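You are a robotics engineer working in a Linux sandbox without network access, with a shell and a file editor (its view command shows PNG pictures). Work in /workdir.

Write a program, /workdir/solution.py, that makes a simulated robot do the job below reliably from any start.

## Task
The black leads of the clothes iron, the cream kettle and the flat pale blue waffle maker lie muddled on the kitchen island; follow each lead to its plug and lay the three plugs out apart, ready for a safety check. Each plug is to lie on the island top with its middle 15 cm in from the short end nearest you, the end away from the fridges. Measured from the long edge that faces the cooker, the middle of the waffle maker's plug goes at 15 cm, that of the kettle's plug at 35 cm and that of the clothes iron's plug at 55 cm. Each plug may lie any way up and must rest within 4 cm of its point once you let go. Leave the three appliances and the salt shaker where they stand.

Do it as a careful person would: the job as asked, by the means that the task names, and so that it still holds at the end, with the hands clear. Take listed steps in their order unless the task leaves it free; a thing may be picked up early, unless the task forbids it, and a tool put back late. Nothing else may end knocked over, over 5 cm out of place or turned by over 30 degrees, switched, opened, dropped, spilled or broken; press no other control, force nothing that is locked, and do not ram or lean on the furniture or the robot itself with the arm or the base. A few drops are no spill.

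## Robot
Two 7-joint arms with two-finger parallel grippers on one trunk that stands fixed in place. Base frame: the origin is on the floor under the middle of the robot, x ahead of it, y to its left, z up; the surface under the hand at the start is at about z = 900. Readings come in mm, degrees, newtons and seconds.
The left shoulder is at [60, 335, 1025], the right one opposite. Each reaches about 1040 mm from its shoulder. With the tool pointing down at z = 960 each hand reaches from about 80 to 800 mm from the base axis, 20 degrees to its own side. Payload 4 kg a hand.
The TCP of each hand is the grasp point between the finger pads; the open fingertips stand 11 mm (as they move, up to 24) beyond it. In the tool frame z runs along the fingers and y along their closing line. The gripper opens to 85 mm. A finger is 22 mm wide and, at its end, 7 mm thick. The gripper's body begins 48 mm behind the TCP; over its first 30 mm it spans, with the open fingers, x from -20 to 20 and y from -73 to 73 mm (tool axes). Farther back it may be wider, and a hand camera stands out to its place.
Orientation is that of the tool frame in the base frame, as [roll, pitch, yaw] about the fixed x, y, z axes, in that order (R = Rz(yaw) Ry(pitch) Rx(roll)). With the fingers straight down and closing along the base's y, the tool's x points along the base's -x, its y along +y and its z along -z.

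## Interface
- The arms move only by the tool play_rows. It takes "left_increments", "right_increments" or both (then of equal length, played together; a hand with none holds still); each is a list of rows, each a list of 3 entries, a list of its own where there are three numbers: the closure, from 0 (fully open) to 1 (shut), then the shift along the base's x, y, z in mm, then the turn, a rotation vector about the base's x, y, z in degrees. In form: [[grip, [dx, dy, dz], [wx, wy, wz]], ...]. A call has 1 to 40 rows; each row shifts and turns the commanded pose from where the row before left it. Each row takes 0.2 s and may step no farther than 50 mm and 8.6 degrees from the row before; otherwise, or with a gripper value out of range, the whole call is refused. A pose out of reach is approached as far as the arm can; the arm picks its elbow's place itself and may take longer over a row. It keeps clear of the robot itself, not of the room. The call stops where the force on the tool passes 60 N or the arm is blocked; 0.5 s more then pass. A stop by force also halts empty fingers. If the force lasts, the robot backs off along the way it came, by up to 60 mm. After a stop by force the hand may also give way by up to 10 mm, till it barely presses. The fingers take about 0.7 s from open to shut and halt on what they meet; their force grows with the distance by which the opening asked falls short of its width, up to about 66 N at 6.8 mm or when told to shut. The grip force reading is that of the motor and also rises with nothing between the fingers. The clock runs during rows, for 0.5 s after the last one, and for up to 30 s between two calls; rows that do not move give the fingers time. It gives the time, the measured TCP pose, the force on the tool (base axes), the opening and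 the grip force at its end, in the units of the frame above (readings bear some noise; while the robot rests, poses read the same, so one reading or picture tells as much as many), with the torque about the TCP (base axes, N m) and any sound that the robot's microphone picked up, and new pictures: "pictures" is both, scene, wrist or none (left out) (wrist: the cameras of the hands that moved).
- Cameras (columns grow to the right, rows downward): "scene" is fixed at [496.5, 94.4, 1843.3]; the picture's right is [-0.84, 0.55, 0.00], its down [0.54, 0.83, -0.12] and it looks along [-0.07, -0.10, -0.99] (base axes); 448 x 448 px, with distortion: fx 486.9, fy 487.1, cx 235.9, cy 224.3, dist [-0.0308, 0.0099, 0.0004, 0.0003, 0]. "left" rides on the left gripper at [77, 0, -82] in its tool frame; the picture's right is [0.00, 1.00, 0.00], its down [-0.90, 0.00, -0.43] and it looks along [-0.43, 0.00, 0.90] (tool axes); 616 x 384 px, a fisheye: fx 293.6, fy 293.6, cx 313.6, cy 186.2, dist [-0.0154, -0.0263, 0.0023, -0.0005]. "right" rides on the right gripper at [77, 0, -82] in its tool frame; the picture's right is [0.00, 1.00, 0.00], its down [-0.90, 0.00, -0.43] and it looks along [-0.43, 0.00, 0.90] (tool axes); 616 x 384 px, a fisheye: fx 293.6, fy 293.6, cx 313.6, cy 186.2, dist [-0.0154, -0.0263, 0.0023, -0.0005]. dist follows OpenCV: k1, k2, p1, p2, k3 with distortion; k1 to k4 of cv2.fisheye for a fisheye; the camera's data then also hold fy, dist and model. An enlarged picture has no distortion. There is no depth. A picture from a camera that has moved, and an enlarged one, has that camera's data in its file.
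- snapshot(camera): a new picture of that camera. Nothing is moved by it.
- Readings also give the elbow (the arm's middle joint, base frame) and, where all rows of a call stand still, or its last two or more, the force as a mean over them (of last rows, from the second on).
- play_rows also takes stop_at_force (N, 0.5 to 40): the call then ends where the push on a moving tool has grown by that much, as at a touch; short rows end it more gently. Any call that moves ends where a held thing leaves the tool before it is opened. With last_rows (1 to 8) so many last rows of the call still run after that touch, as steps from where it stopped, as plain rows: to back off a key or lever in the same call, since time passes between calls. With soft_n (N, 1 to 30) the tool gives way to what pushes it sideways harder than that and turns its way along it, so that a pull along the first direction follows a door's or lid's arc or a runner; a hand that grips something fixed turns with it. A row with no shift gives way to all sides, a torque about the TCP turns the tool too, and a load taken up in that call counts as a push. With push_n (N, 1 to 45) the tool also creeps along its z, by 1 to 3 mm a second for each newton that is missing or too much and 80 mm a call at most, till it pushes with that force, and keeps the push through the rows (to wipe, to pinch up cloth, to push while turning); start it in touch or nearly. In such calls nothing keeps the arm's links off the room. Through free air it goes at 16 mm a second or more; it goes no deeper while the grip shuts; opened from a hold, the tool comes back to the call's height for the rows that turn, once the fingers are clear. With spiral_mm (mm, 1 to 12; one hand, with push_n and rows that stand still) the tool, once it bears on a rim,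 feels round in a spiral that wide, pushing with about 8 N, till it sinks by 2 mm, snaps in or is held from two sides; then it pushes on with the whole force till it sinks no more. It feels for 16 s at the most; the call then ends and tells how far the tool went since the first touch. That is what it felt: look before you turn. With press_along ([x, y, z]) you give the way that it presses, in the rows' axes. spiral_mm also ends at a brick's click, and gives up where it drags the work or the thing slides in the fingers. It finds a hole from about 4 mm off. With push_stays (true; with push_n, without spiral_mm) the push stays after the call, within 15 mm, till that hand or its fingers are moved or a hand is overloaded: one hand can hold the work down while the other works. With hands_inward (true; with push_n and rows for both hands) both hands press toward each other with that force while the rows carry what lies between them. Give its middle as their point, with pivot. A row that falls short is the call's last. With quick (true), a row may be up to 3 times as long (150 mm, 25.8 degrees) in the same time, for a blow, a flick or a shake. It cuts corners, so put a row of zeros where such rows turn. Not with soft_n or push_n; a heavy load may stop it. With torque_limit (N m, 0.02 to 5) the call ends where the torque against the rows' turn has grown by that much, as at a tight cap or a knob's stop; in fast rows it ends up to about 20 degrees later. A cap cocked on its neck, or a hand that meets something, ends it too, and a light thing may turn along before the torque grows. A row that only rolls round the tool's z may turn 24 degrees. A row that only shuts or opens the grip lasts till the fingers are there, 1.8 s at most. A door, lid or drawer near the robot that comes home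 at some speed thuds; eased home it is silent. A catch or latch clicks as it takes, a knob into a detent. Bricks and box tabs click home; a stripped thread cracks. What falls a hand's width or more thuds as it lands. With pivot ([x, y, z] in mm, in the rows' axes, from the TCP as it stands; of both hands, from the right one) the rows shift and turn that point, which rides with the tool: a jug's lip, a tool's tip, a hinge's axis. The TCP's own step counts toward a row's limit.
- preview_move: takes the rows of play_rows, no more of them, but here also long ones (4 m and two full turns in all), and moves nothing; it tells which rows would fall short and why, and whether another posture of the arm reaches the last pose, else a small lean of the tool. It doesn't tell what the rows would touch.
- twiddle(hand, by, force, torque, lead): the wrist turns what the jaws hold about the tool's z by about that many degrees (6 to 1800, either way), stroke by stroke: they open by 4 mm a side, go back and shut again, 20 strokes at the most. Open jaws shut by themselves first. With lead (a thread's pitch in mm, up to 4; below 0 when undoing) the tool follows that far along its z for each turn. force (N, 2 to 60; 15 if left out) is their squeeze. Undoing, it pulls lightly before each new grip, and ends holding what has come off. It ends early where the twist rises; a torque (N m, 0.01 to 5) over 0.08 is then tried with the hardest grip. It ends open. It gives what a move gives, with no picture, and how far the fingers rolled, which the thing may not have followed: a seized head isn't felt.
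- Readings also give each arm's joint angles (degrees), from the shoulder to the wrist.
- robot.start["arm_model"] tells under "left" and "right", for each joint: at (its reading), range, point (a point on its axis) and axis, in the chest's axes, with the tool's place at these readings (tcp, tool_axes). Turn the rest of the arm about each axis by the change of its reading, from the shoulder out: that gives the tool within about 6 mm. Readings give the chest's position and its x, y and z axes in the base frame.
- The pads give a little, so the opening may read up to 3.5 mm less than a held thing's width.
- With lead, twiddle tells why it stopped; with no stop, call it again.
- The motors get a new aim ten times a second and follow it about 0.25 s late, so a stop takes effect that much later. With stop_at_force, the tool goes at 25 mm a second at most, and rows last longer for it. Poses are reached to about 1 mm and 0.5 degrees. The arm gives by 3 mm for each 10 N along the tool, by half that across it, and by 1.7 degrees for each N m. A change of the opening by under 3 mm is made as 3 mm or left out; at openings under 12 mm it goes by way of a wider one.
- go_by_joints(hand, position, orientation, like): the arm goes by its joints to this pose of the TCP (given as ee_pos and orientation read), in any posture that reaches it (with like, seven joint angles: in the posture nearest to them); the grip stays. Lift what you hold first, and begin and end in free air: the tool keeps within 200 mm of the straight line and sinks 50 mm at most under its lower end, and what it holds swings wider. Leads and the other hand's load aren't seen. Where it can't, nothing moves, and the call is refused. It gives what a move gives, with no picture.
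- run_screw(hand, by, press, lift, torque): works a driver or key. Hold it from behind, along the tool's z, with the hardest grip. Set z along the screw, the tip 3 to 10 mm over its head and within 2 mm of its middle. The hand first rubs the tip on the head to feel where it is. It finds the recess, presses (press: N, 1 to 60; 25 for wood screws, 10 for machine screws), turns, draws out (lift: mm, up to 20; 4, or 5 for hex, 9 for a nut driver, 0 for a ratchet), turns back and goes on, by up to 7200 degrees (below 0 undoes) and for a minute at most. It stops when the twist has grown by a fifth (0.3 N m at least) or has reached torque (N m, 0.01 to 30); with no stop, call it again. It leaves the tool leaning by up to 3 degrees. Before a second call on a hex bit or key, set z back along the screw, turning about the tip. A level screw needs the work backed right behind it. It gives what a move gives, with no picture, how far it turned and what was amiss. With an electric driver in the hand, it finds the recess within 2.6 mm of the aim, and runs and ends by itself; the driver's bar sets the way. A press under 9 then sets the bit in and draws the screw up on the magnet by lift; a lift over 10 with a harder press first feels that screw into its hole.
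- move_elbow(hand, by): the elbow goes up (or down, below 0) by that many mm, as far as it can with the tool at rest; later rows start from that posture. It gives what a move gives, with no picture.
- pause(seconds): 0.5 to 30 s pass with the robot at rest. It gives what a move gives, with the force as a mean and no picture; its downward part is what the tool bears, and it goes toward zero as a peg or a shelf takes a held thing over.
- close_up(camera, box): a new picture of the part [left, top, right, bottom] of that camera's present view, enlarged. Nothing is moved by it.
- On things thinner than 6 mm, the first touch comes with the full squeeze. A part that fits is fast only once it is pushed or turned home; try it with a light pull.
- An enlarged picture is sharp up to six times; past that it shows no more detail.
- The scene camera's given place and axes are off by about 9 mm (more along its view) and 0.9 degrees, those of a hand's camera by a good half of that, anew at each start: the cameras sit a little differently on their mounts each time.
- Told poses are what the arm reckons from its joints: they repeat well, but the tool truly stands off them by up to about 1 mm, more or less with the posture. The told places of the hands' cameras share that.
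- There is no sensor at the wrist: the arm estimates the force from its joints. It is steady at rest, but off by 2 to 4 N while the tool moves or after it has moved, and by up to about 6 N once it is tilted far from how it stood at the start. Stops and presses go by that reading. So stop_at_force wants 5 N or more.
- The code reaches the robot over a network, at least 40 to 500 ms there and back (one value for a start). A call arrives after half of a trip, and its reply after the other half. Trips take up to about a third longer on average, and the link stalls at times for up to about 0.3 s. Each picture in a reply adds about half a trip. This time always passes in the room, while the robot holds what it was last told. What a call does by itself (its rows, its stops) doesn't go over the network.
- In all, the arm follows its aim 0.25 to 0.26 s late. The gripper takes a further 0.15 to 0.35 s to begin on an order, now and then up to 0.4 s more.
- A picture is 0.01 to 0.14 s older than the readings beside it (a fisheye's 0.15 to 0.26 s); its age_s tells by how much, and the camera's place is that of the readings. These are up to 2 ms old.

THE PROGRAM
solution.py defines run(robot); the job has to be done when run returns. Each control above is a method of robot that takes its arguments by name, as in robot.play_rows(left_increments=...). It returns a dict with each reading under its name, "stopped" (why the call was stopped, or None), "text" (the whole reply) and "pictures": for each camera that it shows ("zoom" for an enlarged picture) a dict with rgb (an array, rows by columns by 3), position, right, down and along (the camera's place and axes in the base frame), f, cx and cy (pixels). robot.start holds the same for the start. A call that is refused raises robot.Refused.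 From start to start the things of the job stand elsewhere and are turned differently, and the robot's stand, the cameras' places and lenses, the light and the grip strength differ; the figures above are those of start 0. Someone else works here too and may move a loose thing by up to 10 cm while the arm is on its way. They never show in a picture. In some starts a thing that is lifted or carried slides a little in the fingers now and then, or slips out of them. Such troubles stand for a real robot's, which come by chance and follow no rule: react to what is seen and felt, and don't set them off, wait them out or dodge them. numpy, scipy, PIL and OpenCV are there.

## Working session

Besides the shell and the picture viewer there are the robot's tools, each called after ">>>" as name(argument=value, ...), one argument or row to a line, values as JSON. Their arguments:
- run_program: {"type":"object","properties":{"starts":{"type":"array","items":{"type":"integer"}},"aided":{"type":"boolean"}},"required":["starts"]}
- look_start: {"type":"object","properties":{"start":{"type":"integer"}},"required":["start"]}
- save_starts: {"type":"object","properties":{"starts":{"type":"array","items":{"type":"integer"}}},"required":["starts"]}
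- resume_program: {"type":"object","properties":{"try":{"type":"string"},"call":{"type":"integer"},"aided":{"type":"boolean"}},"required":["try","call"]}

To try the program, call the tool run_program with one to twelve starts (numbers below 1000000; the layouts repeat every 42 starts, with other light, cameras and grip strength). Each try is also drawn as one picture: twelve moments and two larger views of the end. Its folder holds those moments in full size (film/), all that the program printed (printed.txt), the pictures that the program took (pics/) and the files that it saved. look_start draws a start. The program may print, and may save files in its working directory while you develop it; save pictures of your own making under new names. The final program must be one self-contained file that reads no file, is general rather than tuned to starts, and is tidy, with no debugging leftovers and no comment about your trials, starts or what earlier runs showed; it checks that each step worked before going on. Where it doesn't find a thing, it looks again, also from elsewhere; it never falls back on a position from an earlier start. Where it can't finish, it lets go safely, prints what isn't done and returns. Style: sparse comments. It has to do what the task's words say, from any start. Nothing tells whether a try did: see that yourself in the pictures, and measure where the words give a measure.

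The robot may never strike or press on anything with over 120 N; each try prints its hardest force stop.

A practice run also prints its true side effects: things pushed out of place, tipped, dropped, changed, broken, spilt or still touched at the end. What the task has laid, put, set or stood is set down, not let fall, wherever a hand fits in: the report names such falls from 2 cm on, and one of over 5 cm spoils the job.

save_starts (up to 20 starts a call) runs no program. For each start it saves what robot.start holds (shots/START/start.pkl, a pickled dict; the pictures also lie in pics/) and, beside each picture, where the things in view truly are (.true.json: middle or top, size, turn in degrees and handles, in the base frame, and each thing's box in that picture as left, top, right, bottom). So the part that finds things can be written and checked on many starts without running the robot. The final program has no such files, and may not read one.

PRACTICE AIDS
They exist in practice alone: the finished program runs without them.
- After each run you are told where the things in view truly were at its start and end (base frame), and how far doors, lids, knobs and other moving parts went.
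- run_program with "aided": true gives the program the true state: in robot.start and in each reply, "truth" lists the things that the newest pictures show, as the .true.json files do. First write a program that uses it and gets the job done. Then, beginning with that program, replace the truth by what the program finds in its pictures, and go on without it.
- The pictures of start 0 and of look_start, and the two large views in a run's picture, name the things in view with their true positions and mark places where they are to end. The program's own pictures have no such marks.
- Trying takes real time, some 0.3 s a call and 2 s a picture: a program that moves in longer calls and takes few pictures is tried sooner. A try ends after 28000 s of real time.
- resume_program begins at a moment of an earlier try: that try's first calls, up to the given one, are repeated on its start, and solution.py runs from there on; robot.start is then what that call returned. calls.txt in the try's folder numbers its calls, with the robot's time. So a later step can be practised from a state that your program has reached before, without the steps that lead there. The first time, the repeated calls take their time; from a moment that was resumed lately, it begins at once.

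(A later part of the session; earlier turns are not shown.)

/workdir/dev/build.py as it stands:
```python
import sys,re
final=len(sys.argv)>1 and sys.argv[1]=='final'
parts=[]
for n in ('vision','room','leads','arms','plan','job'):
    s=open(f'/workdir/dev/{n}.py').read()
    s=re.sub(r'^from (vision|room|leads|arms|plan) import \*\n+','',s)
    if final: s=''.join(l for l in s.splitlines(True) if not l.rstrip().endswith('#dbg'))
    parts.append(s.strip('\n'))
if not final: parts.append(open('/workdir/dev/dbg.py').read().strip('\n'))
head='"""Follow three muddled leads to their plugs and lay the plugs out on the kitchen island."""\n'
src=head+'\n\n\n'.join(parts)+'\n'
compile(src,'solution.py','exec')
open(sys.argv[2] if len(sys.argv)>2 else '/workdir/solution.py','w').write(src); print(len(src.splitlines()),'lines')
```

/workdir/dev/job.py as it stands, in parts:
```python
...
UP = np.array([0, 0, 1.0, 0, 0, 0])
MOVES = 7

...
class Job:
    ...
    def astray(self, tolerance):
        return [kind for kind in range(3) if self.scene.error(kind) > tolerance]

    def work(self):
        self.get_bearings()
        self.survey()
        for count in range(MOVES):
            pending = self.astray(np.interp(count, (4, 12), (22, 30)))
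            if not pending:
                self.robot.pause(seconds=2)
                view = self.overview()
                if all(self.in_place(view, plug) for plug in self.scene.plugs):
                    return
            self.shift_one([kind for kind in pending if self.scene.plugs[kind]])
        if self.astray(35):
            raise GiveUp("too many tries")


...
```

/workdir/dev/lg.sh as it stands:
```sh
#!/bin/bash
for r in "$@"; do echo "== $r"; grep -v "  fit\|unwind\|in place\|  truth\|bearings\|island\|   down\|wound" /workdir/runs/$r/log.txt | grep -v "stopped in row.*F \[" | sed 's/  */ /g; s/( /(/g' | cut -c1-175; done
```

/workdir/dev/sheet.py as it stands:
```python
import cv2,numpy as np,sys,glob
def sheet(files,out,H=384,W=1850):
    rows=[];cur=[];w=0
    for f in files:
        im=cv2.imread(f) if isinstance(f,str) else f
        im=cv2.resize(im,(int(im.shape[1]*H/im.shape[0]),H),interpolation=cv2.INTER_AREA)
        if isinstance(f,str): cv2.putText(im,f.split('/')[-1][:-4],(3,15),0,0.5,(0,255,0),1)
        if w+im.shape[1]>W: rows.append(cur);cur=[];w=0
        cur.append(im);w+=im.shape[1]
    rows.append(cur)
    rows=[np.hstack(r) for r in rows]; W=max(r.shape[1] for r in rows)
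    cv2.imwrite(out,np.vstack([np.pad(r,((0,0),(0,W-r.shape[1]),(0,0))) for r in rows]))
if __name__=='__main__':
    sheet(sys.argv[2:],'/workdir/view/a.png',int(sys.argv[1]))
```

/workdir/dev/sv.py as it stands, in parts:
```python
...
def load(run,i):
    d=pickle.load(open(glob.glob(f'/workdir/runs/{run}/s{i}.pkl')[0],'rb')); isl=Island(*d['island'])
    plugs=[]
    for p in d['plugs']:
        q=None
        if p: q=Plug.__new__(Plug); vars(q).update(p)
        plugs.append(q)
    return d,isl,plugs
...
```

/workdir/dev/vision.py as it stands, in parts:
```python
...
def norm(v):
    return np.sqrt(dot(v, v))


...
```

View /workdir/view/a.png

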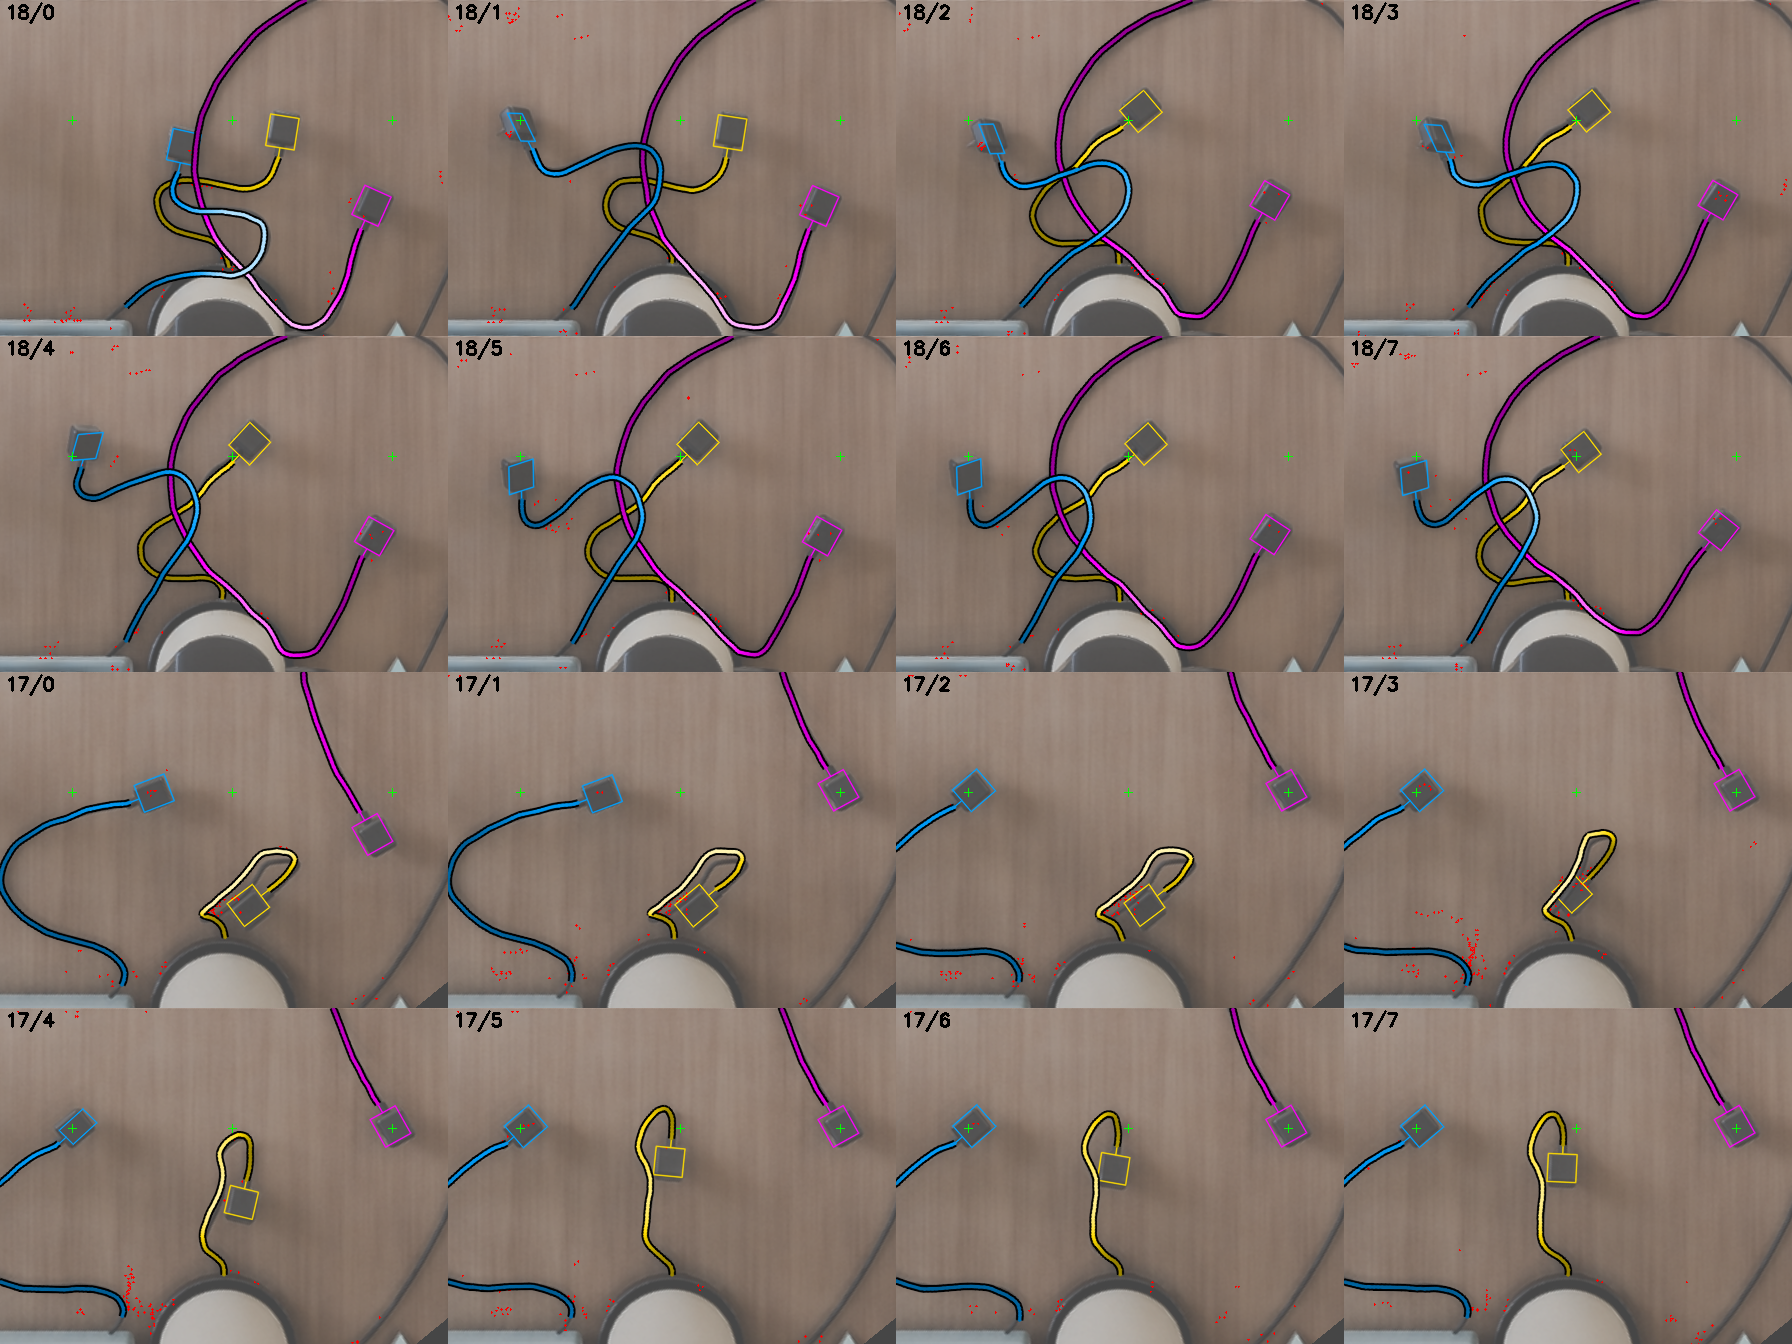

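```bash
cd /workdir; ls runs/011_start18; head -c 300 runs/011_start18/calls.txt; echo; awk '{print substr($0,1,110)}' runs/011_start18/calls.txt | sed -n 14,30p; grep -n "set \|free" runs/011_start17/log.txt | cut -c1-160; ls runs/0*/ -d | head -30 | tr '\n' ' '
```

```text
calls.txt
film
film.png
log.txt
pics
printed.txt
s0.pkl
s1.pkl
s2.pkl
s3.pkl
s4.pkl
s5.pkl
s6.pkl
s7.pkl
solution.py
1 7.9 s play_rows
2 12.8 s play_rows
3 15.5 s play_rows
4 18.8 s play_rows
5 21.4 s play_rows
6 24.7 s play_rows
7 27.7 s play_rows
8 31.7 s play_rows
9 34.2 s play_rows
10 37.0 s play_rows
11 37.2 s close_up
12 37.6 s close_up
13 67.7 s play_rows
14 69.3 s play_rows
15 70.4 s play_rows
16 73.1 s pl
14 69.3 s play_rows
15 70.4 s play_rows
16 73.1 s play_rows
17 75.0 s play_rows
18 82.9 s play_rows
19 85.5 s play_rows
20 87.0 s play_rows
21 88.0 s play_rows
22 89.5 s play_rows
23 91.0 s play_rows
24 94.7 s play_rows
25 97.4 s play_rows
26 100.7 s play_rows
27 103.3 s play_rows
28 106.6 s play_rows
29 109.6 s play_rows
30 113.6 s play_rows
14:   set  z941   w( 149, 250, 21) y 112 t  0 k( 289, 367, 21) y -52 t  7 i( 147, 547, 22) y  29 t  5 [101. 141.   3.] t88 
15:   free        w( 149, 250, 21) y 112 t  0 k( 289, 367, 21) y -52 t  7 i( 147, 545, 21) y  29 t  9 [101. 141.   5.] t94 
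27:   set  z962   w( 149, 153, 22) y 111 t  2 k( 289, 367, 21) y -52 t  7 i( 147, 545, 21) y  29 t  9 [  3. 141.   5.] t159 
28:   free        w( 144, 155, 21) y 130 t  2 k( 289, 367, 21) y -52 t  7 i( 147, 545, 21) y  29 t  9 [  8. 141.   5.] t165 
39:   free        w( 144, 155, 21) y 130 t  2 k( 276, 339, 19) y -47 t 28 i( 147, 545, 21) y  29 t  9 [  8. 127.   5.] t235 
53:   set  z940   w( 144, 155, 21) y 130 t  2 k( 220, 346, 21) y  38 t 26 i( 147, 545, 21) y  29 t  9 [ 8. 71.  5.] t301 
54:   free        w( 144, 155, 21) y 130 t  2 k( 243, 358, 19) y -14 t 28 i( 147, 545, 21) y  29 t  9 [ 8. 94.  5.] t307 
67:   set  z938   w( 144, 155, 21) y 130 t  2 k( 149, 346, 20) y   2 t 29 i( 147, 545, 21) y  29 t  9 [8. 3. 5.] t370 
68:   free        w( 144, 155, 21) y 130 t  2 k( 193, 333, 19) y  -5 t 29 i( 147, 545, 21) y  29 t  9 [ 8. 47.  5.] t376 
80:   free        w( 144, 155, 21) y 130 t  2 k( 202, 328, 19) y  -8 t 28 i( 147, 545, 21) y  29 t  9 [ 8. 57.  5.] t439 
92:   free        w( 144, 155, 21) y 130 t  2 k( 201, 329, 19) y  -2 t 28 i( 147, 545, 21) y  29 t  9 [ 8. 55.  5.] t500 
runs/004_start20/ runs/005_start0/ runs/006_start0/ runs/007_start0/ runs/007_start1/ runs/008_start22/ runs/008_start23/ runs/008_start24/ runs/008_start26/ runs/008_start29/ runs/008_start32/ runs/008_start38/ runs/008_start4/ runs/009_start0/ runs/009_start22/ runs/009_start23/ runs/009_start29/ runs/010_start1/ runs/010_start10/ runs/010_start11/ runs/010_start12/ runs/010_start2/ runs/010_start3/ runs/010_start4/ runs/010_start5/ runs/010_start6/ runs/010_start7/ runs/010_start8/ runs/010_start9/ runs/011_start13/ 
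```

```bash
cd /workdir; cat > solution.py <<'E'
import numpy as np
def run(robot):
    def show(tag,r):
        for t in r.get('truth') or ():
            if t['name']=='waffle iron plug': print(tag,np.round(t['centre']),t['yaw'],t['tilt'],r['right_force'],r['right_ft_torque'])
    g=1-20/85
    show('held',robot.play_rows(right_increments=[[g,[0,0,0],[0,0,0]]]*2,pictures='scene'))
    for i in range(5):
        r=robot.pause(seconds=30); print(r['right_force'],r['right_ft_torque'])
    show('held',robot.play_rows(right_increments=[[g,[0,0,0],[0,0,0]]]*2,pictures='scene'))
    show('open',robot.play_rows(right_increments=[[1-56/85,[0,0,0],[0,0,0]]]*2,pictures='scene'))
    show('up',robot.play_rows(right_increments=[[1-56/85,[0,0,12],[0,0,0]]]*2,pictures='scene'))
    show('open',robot.play_rows(right_increments=[[0,[0,0,0],[0,0,0]]]*2,pictures='scene'))
    show('free',robot.play_rows(right_increments=[[0,[0,0,12],[0,0,0]]]*4,pictures='scene'))
E
python - <<'E'
import pickle,numpy as np
d=pickle.load(open('/workdir/runs/011_start18/s1.pkl','rb'))
for s in d['act']['stages']: t=s[2]['waffle iron plug']; print(s[0],np.round(t['centre']),t['yaw'],t['tilt'])
print(t)
print([ (k) for k in d['T']])
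E
```

```text
down [563. -21. 921.] 31.0 3
grip [563. -21. 922.] 33.0 3
over [442. -96. 957.] -12.0 3
set [442. -96. 922.] -12.0 3
free [ 446. -109.  920.] 47.0 57
truth [ 446. -109.  920.] 47.0 57
{'name': 'waffle iron plug', 'centre': [446.0, -109.0, 920.0], 'size': [36.0, 40.0, 43.0], 'yaw': 47.0, 'tilt': 57, 'foot_top_z': [890.0, 951.0]}
['waffle iron plug', 'island top', 'kettle base plug', 'iron plug', 'kettle base cord', 'waffle iron cord', 'kettle lid', 'waffle iron lid', 'waffle iron', 'waffle iron dial', 'iron cord', 'kettle', 'kettle base', 'kettle switch', 'right stool seat', 'iron heat dial', 'iron']
```

>>> resume_program(
  try="011_start18",
  call=19,
  aided=true,
)

```text
start 18: the program ran to its end; ended at 247 s after 11 calls; force stops 0; side effects: none; picture: runs/012_start18/film.png
truly, at the start (base frame, mm): waffle iron plug middle [563.0, -21.0, 921.0], turned 31.0 degrees; island top top [923.0, -293.0, 900.0], turned -45.0 degrees; kettle base plug middle [636.0, 79.0, 921.0], turned 35.0 degrees; iron plug middle [780.0, 93.0, 921.0], turned 21.0 degrees; kettle base cord middle [635.0, -48.0, 913.0]; waffle iron cord middle [669.0, -98.0, 951.0]; kettle lid middle [766.0, -153.0, 1115.0], turned to -0.0 degrees (shut 0.0, open 82.0)
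truly, at the end (base frame, mm): waffle iron plug middle [447.0, -107.0, 921.0], turned 45.0 degrees; kettle base plug middle [637.0, 79.0, 921.0], turned 36.0 degrees; iron plug middle [780.0, 93.0, 921.0], turned 21.0 degrees; waffle iron cord middle [592.0, -99.0, 921.0]; kettle base cord middle [636.0, -48.0, 912.0]; kettle base middle [764.0, -156.0, 911.0], turned 45.0 degrees; kettle middle [786.0, -133.0, 1014.0], turned 45.0 degrees; kettle lid middle [766.0, -153.0, 1115.0], turned to -0.0 degrees (shut 0.0, open 82.0); waffle iron lid middle [664.0, -367.0, 955.0], turned to -0.0 degrees (shut 0.0, open 100.0); iron cord middle [798.0, -40.0, 936.0]; waffle iron middle [670.0, -373.0, 931.0], turned 45.0 degrees
truly, parts that move: kettle lid turns from 0 (shut) to 82 (open) degrees: -0 at the start, -0 to -0 on the way, -0 at the end; waffle iron lid turns from 0 (shut) to 100 (open) degrees: -0 at the start, -0 to -0 on the way, -0 at the end; right stool seat slides from 0 (shut) to 140 (open) mm: 135 at the start, 135 to 135 on the way, 135 at the end
held [442. -96. 922.] -12.0 3 [0.3, 0.0, 0.8] [0.07, 0.13, -0.1]
[0.4, 0.1, 0.8] [0.1, 0.13, -0.09]
[0.5, 0.0, 0.8] [0.11, 0.11, -0.1]
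[0.6, -0.1, 0.7] [0.13, 0.14, -0.11]
[0.5, -0.2, 0.6] [0.14, 0.11, -0.12]
[0.5, -0.3, 0.6] [0.14, 0.11, -0.12]
held [442. -96. 922.] -12.0 3 [0.5, -0.2, 0.5] [0.13, 0.11, -0.11]
open [442. -91. 922.] 31.0 30 [0.7, -0.3, 0.4] [0.03, 0.06, -0.15]
up [ 440. -107.  921.] 36.0 46 [-0.9, -0.3, -2.1] [-0.07, -0.18, -0.11]
open [ 447. -107.  921.] 45.0 57 [-1.1, -0.3, -1.7] [-0.09, -0.17, -0.12]
free [ 447. -107.  921.] 45.0 57 [0.0, 0.9, -0.9] [-0.3, -0.06, 0.02]
```

```bash
cd /workdir/dev; cat > moves.py <<'E'
import glob,pickle,numpy as np,sys
N=['waffle iron plug','kettle base plug','iron plug']
U=np.array([1,-1,0])/2**.5; V=np.array([1,1,0])/2**.5
for r in sorted(glob.glob('/workdir/runs/01[01]_start*')):
    for i in range(1,30):
        try: d=pickle.load(open(f'{r}/s{i}.pkl','rb'))
        except FileNotFoundError: break
        a=d['act']
        if not a: continue
        st={s[0]:s for s in a['stages']}
        if 'set' not in st: continue
        uv=lambda t:np.array([(np.array(t['centre'])-d['O'])@U,(np.array(t['centre'])-d['O'])@V])
        k=a['kind']; g,s,f=st['down'][2],st['set'][2],d['T']
        oth=[int(np.linalg.norm(uv(f[n])-uv(g[n]))) for j,n in enumerate(N) if j!=k]
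        print(r[14:],i,'WKI'[k],'w%d'%a['width'],'d%3d'%np.linalg.norm(uv(s[N[k]])-uv(g[N[k]])),'spin%4d'%(st['set'][1][3]-st['down'][1][3]),'back%3d'%np.linalg.norm(uv(s[N[k]])-uv(f[N[k]])),'yaw%4d'%((f[N[k]]['yaw']-s[N[k]]['yaw']+180)%360-180),'tilt %d>%d>%d'%(g[N[k]]['tilt'],s[N[k]]['tilt'],f[N[k]]['tilt']),oth)
E
python moves.py | sed 's/_start/:/' | paste - - | column -t -s$'\t'
```

```text
bash: column: command not found
```

```bash
cd /workdir/dev; python moves.py | sed 's/_start/:/' | paste - -
```

```text
010:10 2 I w36 d121 spin   0 back  0 yaw   0 tilt 10>11>10 [0, 0]	010:10 4 W w36 d155 spin-134 back  3 yaw   4 tilt 3>7>4 [0, 0]
010:11 1 K w36 d103 spin  59 back  7 yaw -13 tilt 1>10>24 [0, 0]	010:2 4 K w36 d115 spin  15 back 19 yaw  24 tilt 4>4>0 [0, 0]
010:4 2 W w36 d172 spin -29 back  6 yaw   0 tilt 2>6>17 [2, 0]	010:4 3 K w36 d 71 spin   0 back  9 yaw   6 tilt 2>2>3 [0, 30]
010:7 1 K w36 d 51 spin -14 back  3 yaw  -2 tilt 12>13>10 [0, 0]	010:7 2 W w36 d 70 spin   0 back  1 yaw  23 tilt 0>4>1 [0, 0]
010:7 3 I w36 d199 spin   0 back 19 yaw  13 tilt 3>8>49 [0, 0]	010:9 1 W w36 d 54 spin   0 back  0 yaw  -3 tilt 1>4>1 [0, 0]
010:9 2 I w36 d166 spin   0 back  1 yaw   2 tilt 1>2>8 [0, 0]	010:9 3 K w36 d162 spin   0 back 13 yaw -29 tilt 2>32>13 [0, 0]
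011:13 1 W w36 d 69 spin  29 back  1 yaw -15 tilt 1>1>4 [12, 0]	011:13 2 I w36 d135 spin   0 back  0 yaw   4 tilt 5>7>8 [0, 0]
011:13 3 K w11 d 56 spin -29 back 15 yaw  27 tilt 0>0>1 [7, 0]	011:14 1 I w36 d101 spin  14 back  2 yaw   2 tilt 5>9>7 [0, 0]
011:14 2 W w36 d170 spin   0 back  7 yaw  -6 tilt 0>4>24 [2, 0]	011:14 3 K w36 d127 spin -15 back 16 yaw  36 tilt 4>4>5 [34, 0]
011:14 4 W w36 d 43 spin   0 back  4 yaw  -7 tilt 3>3>10 [1, 0]	011:15 1 I w36 d 91 spin   0 back  1 yaw   1 tilt 3>4>8 [0, 0]
011:15 2 K w36 d103 spin   0 back 12 yaw  33 tilt 0>1>2 [0, 0]	011:15 3 W w36 d136 spin 255 back 19 yaw -51 tilt 17>27>44 [3, 0]
011:16 1 K w36 d142 spin  59 back 12 yaw  25 tilt 9>1>5 [0, 0]	011:16 2 I w36 d 68 spin   0 back  7 yaw  -1 tilt 8>6>16 [0, 0]
011:16 4 W w36 d 16 spin  19 back  0 yaw -12 tilt 4>8>4 [47, 0]	011:16 5 K w36 d 34 spin   0 back  8 yaw -18 tilt 48>38>45 [0, 0]
011:16 6 W w36 d 96 spin  30 back  4 yaw  -6 tilt 4>12>1 [10, 0]	011:17 1 I w36 d 58 spin   0 back  2 yaw   0 tilt 5>5>9 [0, 0]
011:17 2 W w36 d 97 spin   0 back  5 yaw  19 tilt 0>2>2 [0, 0]	011:17 4 K w36 d 56 spin  84 back 26 yaw -52 tilt 28>26>28 [0, 0]
011:17 5 K w36 d 94 spin  14 back 46 yaw  -7 tilt 31>29>29 [0, 0]	011:18 1 W w36 d142 spin -44 back 13 yaw  59 tilt 3>3>57 [1, 0]
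011:18 2 K w36 d 63 spin -74 back 16 yaw  34 tilt 4>4>12 [31, 10]	011:18 4 W w23 d 40 spin-119 back 18 yaw 111 tilt 53>64>43 [7, 0]
011:18 5 W w36 d 40 spin -44 back  8 yaw  58 tilt 43>39>42 [0, 0]	011:18 6 K w36 d 37 spin -30 back 37 yaw  28 tilt 13>13>13 [0, 2]
011:18 7 K w36 d 55 spin -29 back 35 yaw  29 tilt 13>12>20 [3, 4]	011:5 1 I w36 d171 spin   0 back  1 yaw   2 tilt 6>6>7 [0, 0]
011:5 2 K w36 d114 spin  30 back 49 yaw -28 tilt 2>18>5 [0, 0]	011:5 3 K w36 d 86 spin   0 back 75 yaw -13 tilt 5>4>4 [0, 0]
011:5 4 K w36 d 82 spin  15 back 56 yaw  -3 tilt 4>4>4 [0, 0]	011:5 5 W w36 d186 spin-255 back 19 yaw  49 tilt 7>22>65 [0, 0]
011:6 1 K w36 d178 spin 134 back 11 yaw -28 tilt 1>31>34 [16, 2]	011:6 2 W w36 d145 spin -29 back 23 yaw  16 tilt 29>28>15 [0, 0]
011:6 4 W w36 d 49 spin   0 back  4 yaw  -4 tilt 15>16>14 [0, 0]	011:6 5 I w36 d 97 spin   0 back  1 yaw  -2 tilt 7>22>12 [0, 0]
```

```bash
cd /workdir/dev; python - <<'E'
s=open('job.py').read()
s=s.replace("MOVES = 7","MOVES = 11")
s=s.replace("pending = self.astray(np.interp(count, (4, 12), (22, 30)))","pending = self.astray(35) or self.astray(np.interp(count, (4, 12), (24, 30)))")
open('job.py','w').write(s)
E
python build.py
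```

```text
1282 lines
```

>>> run_program(
  starts=[19,20,21,24,25,26,27],
  aided=true,
)

```text
start 19: the program ran to its end; ended at 767 s after 255 calls; force stops 0; side effects: waffle iron plug was let fall 2 cm into its place; picture: runs/013_start19/film.png
truly, at the start (base frame, mm): waffle iron plug middle [541.0, -100.0, 920.0], turned 43.0 degrees; island top top [923.0, -293.0, 900.0], turned -45.0 degrees; kettle base plug middle [610.0, 76.0, 921.0], turned -90.0 degrees; iron plug middle [713.0, 118.0, 921.0], turned -96.0 degrees; kettle base cord middle [588.0, -17.0, 912.0]; waffle iron cord middle [648.0, -110.0, 919.0]; kettle lid middle [766.0, -153.0, 1115.0], turned to -0.0 degrees (shut 0.0, open 82.0); kettle middle [786.0, -133.0, 1014.0], turned 45.0 degrees; waffle iron lid middle [664.0, -367.0, 955.0], turned to -0.0 degrees (shut 0.0, open 100.0); kettle base middle [764.0, -156.0, 911.0], turned 45.0 degrees; waffle iron middle [670.0, -373.0, 931.0], turned 45.0 degrees; iron cord middle [761.0, 45.0, 848.0]
truly, at the end (base frame, mm): waffle iron plug middle [509.0, -100.0, 920.0], turned 41.0 degrees; island top top [923.0, -293.0, 900.0], turned -45.0 degrees; kettle base plug middle [609.0, 76.0, 921.0], turned -90.0 degrees; iron plug middle [722.0, 185.0, 921.0], turned -97.0 degrees; waffle iron lid middle [664.0, -367.0, 955.0], turned to -0.0 degrees (shut 0.0, open 100.0); waffle iron middle [670.0, -373.0, 931.0], turned 45.0 degrees; waffle iron dial middle [793.0, -425.0, 931.0], turned to 0.0 degrees (shut 0.0, open 200.0)
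truly, parts that move: kettle lid turns from 0 (shut) to 82 (open) degrees: -0 at the start, -0 to -0 on the way, -0 at the end; waffle iron lid turns from 0 (shut) to 100 (open) degrees: -0 at the start, -0 to -0 on the way, -0 at the end; waffle iron dial turns from 0 (shut) to 200 (open) degrees: 0 at the start, 0 to 0 on the way, 0 at the end; kettle switch turns from 0 (shut) to 14 (open) degrees: 0 at the start, 0 to 0 on the way, 0 at the end; right stool seat slides from 0 (shut) to 140 (open) mm: 135 at the start, 135 to 135 on the way, 135 at the end; iron heat dial turns from 0 (shut) to 270 (open) degrees: 0 at the start, 0 to 0 on the way, 0 at the end
Not done (too many tries): the plug of the waffle maker and of the kettle.
[68. 40.  3.] surveys 12 {'MOVE': 11, 'unwind': 1} {} t767 real 1664

start 20: the program ran to its end; ended at 418 s after 127 calls; force stops 0; side effects: none; picture: runs/013_start20/film.png
truly, at the start (base frame, mm): waffle iron plug middle [580.0, -161.0, 921.0], turned -49.0 degrees; island top top [923.0, -293.0, 900.0], turned -45.0 degrees; kettle base plug middle [575.0, 4.0, 921.0], turned -8.0 degrees; iron plug middle [733.0, 90.0, 921.0], turned -106.0 degrees
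truly, at the end (base frame, mm): waffle iron plug middle [457.0, -93.0, 920.0], turned -92.0 degrees; island top top [923.0, -293.0, 900.0], turned -45.0 degrees; kettle base plug middle [581.0, 45.0, 921.0], turned -16.0 degrees; iron plug middle [720.0, 189.0, 921.0], turned -106.0 degrees; waffle iron lid middle [664.0, -367.0, 955.0], turned to -0.0 degrees (shut 0.0, open 100.0); waffle iron middle [670.0, -373.0, 931.0], turned 45.0 degrees; waffle iron dial middle [793.0, -425.0, 931.0], turned to 0.0 degrees (shut 0.0, open 200.0)
truly, parts that move: waffle iron lid turns from 0 (shut) to 100 (open) degrees: -0 at the start, -0 to -0 on the way, -0 at the end; waffle iron dial turns from 0 (shut) to 200 (open) degrees: 0 at the start, 0 to 0 on the way, 0 at the end; kettle lid turns from 0 (shut) to 82 (open) degrees: -0 at the start, -0 to -0 on the way, -0 at the end; kettle switch turns from 0 (shut) to 14 (open) degrees: 0 at the start, 0 to 0 on the way, 0 at the end; right stool seat slides from 0 (shut) to 140 (open) mm: 135 at the start, 135 to 135 on the way, 135 at the end; iron heat dial turns from 0 (shut) to 270 (open) degrees: 0 at the start, 0 to 0 on the way, 0 at the end
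The three plugs lie at their points.
[16.  2.  5.] surveys 6 {'FAILED': 1, 'unwind': 2, 'ASIDE': 1, 'MOVE': 5} {} t418 real 902

start 21: the program ran to its end; ended at 605 s after 188 calls; force stops 0; side effects: none; picture: runs/013_start21/film.png
truly, at the start (base frame, mm): waffle iron plug middle [676.0, -13.0, 921.0], turned 32.0 degrees; island top top [958.0, -258.0, 900.0], turned -45.0 degrees; kettle base plug middle [715.0, 39.0, 921.0], turned 44.0 degrees; iron plug middle [783.0, 130.0, 921.0], turned 170.0 degrees; waffle iron cord middle [619.0, -130.0, 922.0]; kettle base cord middle [745.0, -44.0, 951.0]
truly, at the end (base frame, mm): waffle iron plug middle [478.0, -39.0, 921.0], turned 43.0 degrees; island top top [958.0, -258.0, 900.0], turned -45.0 degrees; kettle base plug middle [624.0, 72.0, 921.0], turned -99.0 degrees; iron plug middle [760.0, 225.0, 921.0], turned 173.0 degrees; waffle iron lid middle [699.0, -331.0, 955.0], turned to -0.0 degrees (shut 0.0, open 100.0); waffle iron middle [705.0, -338.0, 931.0], turned 45.0 degrees; waffle iron cord middle [565.0, -191.0, 922.0]
truly, parts that move: waffle iron lid turns from 0 (shut) to 100 (open) degrees: -0 at the start, -0 to -0 on the way, -0 at the end; kettle lid turns from 0 (shut) to 82 (open) degrees: -0 at the start, -0 to -0 on the way, -0 at the end; waffle iron dial turns from 0 (shut) to 200 (open) degrees: 0 at the start, 0 to 0 on the way, 0 at the end; kettle switch turns from 0 (shut) to 14 (open) degrees: 0 at the start, 0 to 0 on the way, 0 at the end; iron heat dial turns from 0 (shut) to 270 (open) degrees: 0 at the start, 0 to 0 on the way, 0 at the end; right stool seat slides from 0 (shut) to 140 (open) mm: 135 at the start, 135 to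 135 on the way, 135 at the end
The three plugs lie at their points.
[22. 11.  3.] surveys 9 {'unwind': 5, 'MOVE': 8, 'FAILED': 2} {} t604 real 1263

start 24: the program ran to its end; ended at 901 s after 276 calls; force stops 0; side effects: none; picture: runs/013_start24/film.png
truly, at the start (base frame, mm): waffle iron plug middle [533.0, -66.0, 921.0], turned 89.0 degrees; island top top [923.0, -293.0, 900.0], turned -45.0 degrees; kettle base plug middle [614.0, 4.0, 921.0], turned 169.0 degrees; iron plug middle [758.0, 75.0, 921.0], turned -49.0 degrees; waffle iron cord middle [665.0, -92.0, 923.0]; kettle lid middle [766.0, -153.0, 1115.0], turned to -0.0 degrees (shut 0.0, open 82.0); waffle iron lid middle [664.0, -367.0, 955.0], turned to -0.0 degrees (shut 0.0, open 100.0); waffle iron middle [670.0, -373.0, 931.0], turned 45.0 degrees; kettle middle [786.0, -133.0, 1014.0], turned 45.0 degrees; kettle base cord middle [673.0, 25.0, 918.0]; kettle base middle [764.0, -156.0, 911.0], turned 45.0 degrees; iron cord middle [786.0, -142.0, 912.0]
truly, at the end (base frame, mm): waffle iron plug middle [547.0, 52.0, 920.0], turned 23.0 degrees; island top top [923.0, -293.0, 900.0], turned -45.0 degrees; kettle base plug middle [585.0, 35.0, 921.0], turned 148.0 degrees; iron plug middle [722.0, 184.0, 921.0], turned -70.0 degrees; waffle iron lid middle [664.0, -367.0, 955.0], turned to -0.0 degrees (shut 0.0, open 100.0); waffle iron middle [670.0, -373.0, 931.0], turned 45.0 degrees; waffle iron dial middle [793.0, -425.0, 931.0], turned to 0.0 degrees (shut 0.0, open 200.0)
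truly, parts that move: kettle lid turns from 0 (shut) to 82 (open) degrees: -0 at the start, -0 to -0 on the way, -0 at the end; waffle iron lid turns from 0 (shut) to 100 (open) degrees: -0 at the start, -0 to -0 on the way, -0 at the end; waffle iron dial turns from 0 (shut) to 200 (open) degrees: 0 at the start, 0 to 0 on the way, 0 at the end; kettle switch turns from 0 (shut) to 14 (open) degrees: 0 at the start, 0 to 0 on the way, 0 at the end; right stool seat slides from 0 (shut) to 140 (open) mm: 135 at the start, 135 to 135 on the way, 135 at the end; iron heat dial turns from 0 (shut) to 270 (open) degrees: 0 at the start, 0 to 0 on the way, 0 at the end
Not done (too many tries): the plug of the waffle maker.
[182.  11.   4.] surveys 13 {'unwind': 6, 'ASIDE': 2, 'WRONG': 1, 'MOVE': 11, 'FAILED': 4} {} t900 real 2070

start 25: the program ran to its end; ended at 764 s after 246 calls; force stops 0; side effects: none; picture: runs/013_start25/film.png
truly, at the start (base frame, mm): waffle iron plug middle [539.0, -55.0, 921.0], turned 101.0 degrees; island top top [958.0, -329.0, 900.0], turned -45.0 degrees; kettle base plug middle [659.0, 42.0, 921.0], turned 15.0 degrees; iron plug middle [740.0, 19.0, 921.0], turned -28.0 degrees; kettle base cord middle [657.0, -95.0, 912.0]; waffle iron cord middle [683.0, -99.0, 920.0]
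truly, at the end (base frame, mm): waffle iron plug middle [487.0, -126.0, 916.0], turned 57.0 degrees; island top top [958.0, -329.0, 900.0], turned -45.0 degrees; kettle base plug middle [619.0, 30.0, 921.0], turned 6.0 degrees; iron plug middle [741.0, 154.0, 920.0], turned -23.0 degrees; waffle iron lid middle [699.0, -402.0, 955.0], turned to -0.0 degrees (shut 0.0, open 100.0); waffle iron middle [705.0, -408.0, 931.0], turned 45.0 degrees
truly, parts that move: waffle iron lid turns from 0 (shut) to 100 (open) degrees: -0 at the start, -0 to -0 on the way, -0 at the end; kettle lid turns from 0 (shut) to 82 (open) degrees: -0 at the start, -0 to -0 on the way, -0 at the end; waffle iron dial turns from 0 (shut) to 200 (open) degrees: 0 at the start, 0 to 0 on the way, 0 at the end; kettle switch turns from 0 (shut) to 14 (open) degrees: 0 at the start, 0 to 0 on the way, 0 at the end; right stool seat slides from 0 (shut) to 140 (open) mm: 135 at the start, 135 to 135 on the way, 135 at the end; iron heat dial turns from 0 (shut) to 270 (open) degrees: 0 at the start, 0 to 0 on the way, 0 at the end
The three plugs lie at their points.
[12. 20. 19.] surveys 12 {'FAILED': 7, 'left the tool': 2, 'MOVE': 11, 'ASIDE': 1, 'unwind': 2} {} t764 real 1885

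start 26: the program ran to its end; ended at 284 s after 81 calls; force stops 0; side effects: none; picture: runs/013_start26/film.png
truly, at the start (base frame, mm): waffle iron plug middle [525.0, -21.0, 921.0], turned 150.0 degrees; island top top [923.0, -293.0, 900.0], turned -45.0 degrees; kettle base plug middle [662.0, 45.0, 921.0], turned -129.0 degrees; iron plug middle [708.0, 96.0, 921.0], turned -31.0 degrees; kettle base cord middle [612.0, -2.0, 911.0]; waffle iron cord middle [648.0, -61.0, 921.0]; kettle lid middle [766.0, -153.0, 1115.0], turned to -0.0 degrees (shut 0.0, open 82.0)
truly, at the end (base frame, mm): waffle iron plug middle [449.0, -92.0, 921.0], turned 167.0 degrees; island top top [923.0, -293.0, 900.0], turned -45.0 degrees; kettle base plug middle [579.0, 45.0, 921.0], turned -84.0 degrees; iron plug middle [720.0, 174.0, 918.0], turned -26.0 degrees; waffle iron lid middle [664.0, -367.0, 955.0], turned to -0.0 degrees (shut 0.0, open 100.0); waffle iron middle [670.0, -373.0, 931.0], turned 45.0 degrees; waffle iron dial middle [793.0, -425.0, 931.0], turned to 0.0 degrees (shut 0.0, open 200.0)
truly, parts that move: kettle lid turns from 0 (shut) to 82 (open) degrees: -0 at the start, -0 to -0 on the way, -0 at the end; waffle iron lid turns from 0 (shut) to 100 (open) degrees: -0 at the start, -0 to -0 on the way, -0 at the end; waffle iron dial turns from 0 (shut) to 200 (open) degrees: 0 at the start, 0 to 0 on the way, 0 at the end; kettle switch turns from 0 (shut) to 14 (open) degrees: 0 at the start, 0 to 0 on the way, 0 at the end; right stool seat slides from 0 (shut) to 140 (open) mm: 135 at the start, 135 to 135 on the way, 135 at the end; iron heat dial turns from 0 (shut) to 270 (open) degrees: 0 at the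 start, 0 to 0 on the way, 0 at the end
The three plugs lie at their points.
[ 8.  4. 14.] surveys 4 {'unwind': 1, 'MOVE': 3} {} t283 real 579

start 27: the program ran to its end; ended at 784 s after 261 calls; force stops 0; side effects: none; picture: runs/013_start27/film.png
truly, at the start (base frame, mm): waffle iron plug middle [538.0, -194.0, 921.0], turned 42.0 degrees; island top top [887.0, -329.0, 900.0], turned -45.0 degrees; kettle base plug middle [661.0, -41.0, 921.0], turned 38.0 degrees; iron plug middle [636.0, 54.0, 921.0], turned -138.0 degrees; waffle iron cord middle [626.0, -209.0, 939.0]; kettle lid middle [730.0, -188.0, 1115.0], turned to -0.0 degrees (shut 0.0, open 82.0); kettle base cord middle [673.0, -88.0, 950.0]; kettle middle [751.0, -169.0, 1014.0], turned 45.0 degrees
truly, at the end (base frame, mm): waffle iron plug middle [448.0, -159.0, 921.0], turned -152.0 degrees; island top top [887.0, -329.0, 900.0], turned -45.0 degrees; kettle base plug middle [541.0, -9.0, 916.0], turned -59.0 degrees; iron plug middle [688.0, 152.0, 921.0], turned -137.0 degrees; waffle iron lid middle [628.0, -402.0, 955.0], turned to -0.0 degrees (shut 0.0, open 100.0); waffle iron middle [635.0, -408.0, 931.0], turned 45.0 degrees; waffle iron dial middle [758.0, -461.0, 931.0], turned to 0.0 degrees (shut 0.0, open 200.0)
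truly, parts that move: kettle lid turns from 0 (shut) to 82 (open) degrees: -0 at the start, -0 to -0 on the way, -0 at the end; waffle iron lid turns from 0 (shut) to 100 (open) degrees: -0 at the start, -0 to -0 on the way, -0 at the end; waffle iron dial turns from 0 (shut) to 200 (open) degrees: 0 at the start, 0 to 0 on the way, 0 at the end; kettle switch turns from 0 (shut) to 14 (open) degrees: 0 at the start, 0 to 0 on the way, 0 at the end; right stool seat slides from 0 (shut) to 140 (open) mm: 135 at the start, 135 to 135 on the way, 135 at the end; iron heat dial turns from 0 (shut) to 270 (open) degrees: 0 at the start, 0 to 0 on the way, 0 at the end
Not done (too many tries): the plug of the waffle maker.
[51. 20.  1.] surveys 12 {'left the tool': 1, 'unwind': 4, 'MOVE': 11, 'FAILED': 1} {} t783 real 1719
```

```bash
cd /workdir/dev; python sv.py 013_start19 0 1 2 3 4 5 6 11 013_start27 0 1 2 3 4 5 6 11; cp /workdir/view/a.png /workdir/view/b.png; python sv.py 013_start24 0 2 4 5 7 9 10 12 013_start25 0 1 2 4 6 8 10 11; for s in 19 27; do ./lg.sh 013_start$s | grep "MOVE\| set \| free\|FAILED\|stopped" | sed 's/score.*way//; s/ t[0-9]* *$//' | cut -c1-110 | head -24; done
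```

```text
MOVE I home  [191. 493. 150. 550.]
 set z940 w(223, 217, 20) y 178 t 20 k(147, 390, 21) y 45 t 0 i(150, 548, 22) y 38 t 6 [100. 41. 1.]
 free w(223, 217, 20) y 178 t 20 k(147, 390, 21) y 45 t 0 i(149, 546, 21) y 38 t 9 [100. 41. 3.]
MOVE W home  [228. 217. 150. 150.]
 set z939 w(150, 151, 20) y 119 t 22 k(147, 390, 21) y 45 t 0 i(149, 546, 21) y 38 t 9 [ 2. 41. 3.]
 free w(215, 203, 20) y-180 t 26 k(147, 390, 21) y 45 t 0 i(149, 546, 21) y 38 t 9 [85. 41. 3.]
MOVE W home  [220. 204. 150. 150.]
 set z937 w(148, 152, 20) y 120 t 26 k(147, 390, 21) y 45 t 0 i(149, 546, 21) y 38 t 9 [ 3. 41. 3.]
 free w(209, 199, 19) y 177 t 27 k(147, 389, 21) y 45 t 0 i(149, 546, 21) y 38 t 9 [78. 40. 3.]
MOVE W home  [216. 200. 150. 150.]
 set z937 w(149, 151, 19) y 117 t 27 k(147, 389, 21) y 45 t 0 i(149, 546, 21) y 38 t 9 [ 2. 40. 3.]
 free w(200, 195, 20) y 176 t 26 k(147, 389, 21) y 45 t 0 i(149, 546, 21) y 38 t 9 [68. 40. 3.]
MOVE W home  [206. 195. 150. 150.]
 set z937 w(149, 151, 19) y 116 t 27 k(147, 389, 21) y 45 t 0 i(149, 546, 21) y 38 t 9 [ 2. 40. 3.]
 free w(209, 203, 19) y 177 t 26 k(147, 389, 21) y 45 t 0 i(149, 546, 21) y 38 t 9 [81. 40. 3.]
MOVE W home  [216. 203. 150. 150.]
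 set z937 w(149, 150, 20) y 118 t 27 k(147, 389, 21) y 45 t 0 i(149, 546, 21) y 38 t 9 [ 1. 40. 3.]
 free w(199, 196, 20) y 175 t 26 k(147, 389, 21) y 45 t 0 i(149, 546, 21) y 38 t 9 [68. 40. 3.]
MOVE W home  [205. 196. 150. 150.]
 set z936 w(148, 152, 20) y 116 t 27 k(147, 389, 21) y 45 t 0 i(149, 546, 21) y 38 t 9 [ 3. 40. 3.]
 free w(190, 186, 19) y 176 t 26 k(147, 389, 21) y 45 t 0 i(149, 546, 21) y 38 t 9 [55. 40. 3.]
MOVE W home  [197. 186. 150. 150.]
 set z937 w(150, 150, 20) y 116 t 27 k(147, 389, 21) y 45 t 0 i(149, 546, 21) y 38 t 9 [ 1. 40. 3.]
 free w(207, 206, 19) y 175 t 26 k(147, 389, 21) y 45 t 0 i(149, 546, 21) y 38 t 9 [81. 40. 3.]
MOVE K home  [269. 393. 150. 350.]
 stopped stopped in row 12 (right hand): the held thing left the tool [[0.5, -1.7, -1.0]]
 free w(287, 199, 21) y 177 t 3 k(264, 379, 21) y-177 t 12 i(181, 444, 21) y -3 t 1 [146. 118. 110.]
 FAILED carry
MOVE K home  [266. 379. 150. 350.]
 set z944 w(287, 199, 21) y 177 t 3 k(145, 353, 22) y -68 t 13 i(181, 444, 21) y -3 t 1 [146. 5. 110.]
 free w(287, 199, 21) y 177 t 3 k(201, 372, 29) y 110 t 95 i(181, 444, 21) y -3 t 1 [146. 56. 110.]
MOVE I home  [182. 443. 150. 550.]
 set z939 w(287, 199, 21) y 177 t 3 k(201, 372, 29) y 110 t 95 i(151, 549, 22) y -3 t 1 [146. 56. 1.]
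 free w(287, 199, 21) y 177 t 3 k(201, 372, 29) y 110 t 95 i(149, 550, 21) y -2 t 6 [146. 56. 1.]
MOVE K home  [198. 379. 150. 350.]
 set z947 w(287, 199, 21) y 177 t 3 k(146, 346, 29) y 38 t 96 i(149, 550, 21) y -2 t 6 [146. 5. 1.]
 free w(287, 199, 21) y 177 t 3 k(159, 332, 16) y 76 t 45 i(149, 550, 21) y -2 t 6 [146. 20. 1.]
MOVE W home  [288. 199. 150. 150.]
 set z938 w(151, 153, 20) y 42 t 22 k(159, 332, 16) y 76 t 45 i(149, 550, 21) y -2 t 6 [ 4. 20. 1.]
 free w(196, 159, 21) y -18 t 45 k(159, 332, 16) y 76 t 45 i(149, 550, 21) y -2 t 6 [47. 20. 1.]
MOVE W home  [191. 156. 112. 144.]
 set z938 w(107, 143, 21) y -60 t 41 k(159, 332, 16) y 76 t 45 i(149, 550, 21) y -2 t 6 [43. 20. 1.]
 free w(190, 165, 21) y -20 t 45 k(159, 332, 16) y 76 t 45 i(149, 550, 21) y -2 t 6 [43. 20. 1.]
MOVE W home  [184. 163. 107. 138.]
 set z955 w(108, 136, 29) y -58 t 58 k(159, 332, 16) y 76 t 45 i(149, 550, 21) y -2 t 6 [43. 20. 1.]
 free w(190, 157, 21) y -21 t 45 k(159, 332, 16) y 76 t 45 i(149, 550, 21) y -2 t 6 [42. 20. 1.]
MOVE W home  [186. 155. 106. 140.]
 set z940 w(101, 141, 23) y -53 t 30 k(159, 332, 16) y 76 t 45 i(149, 550, 21) y -2 t 6 [50. 20. 1.]
```

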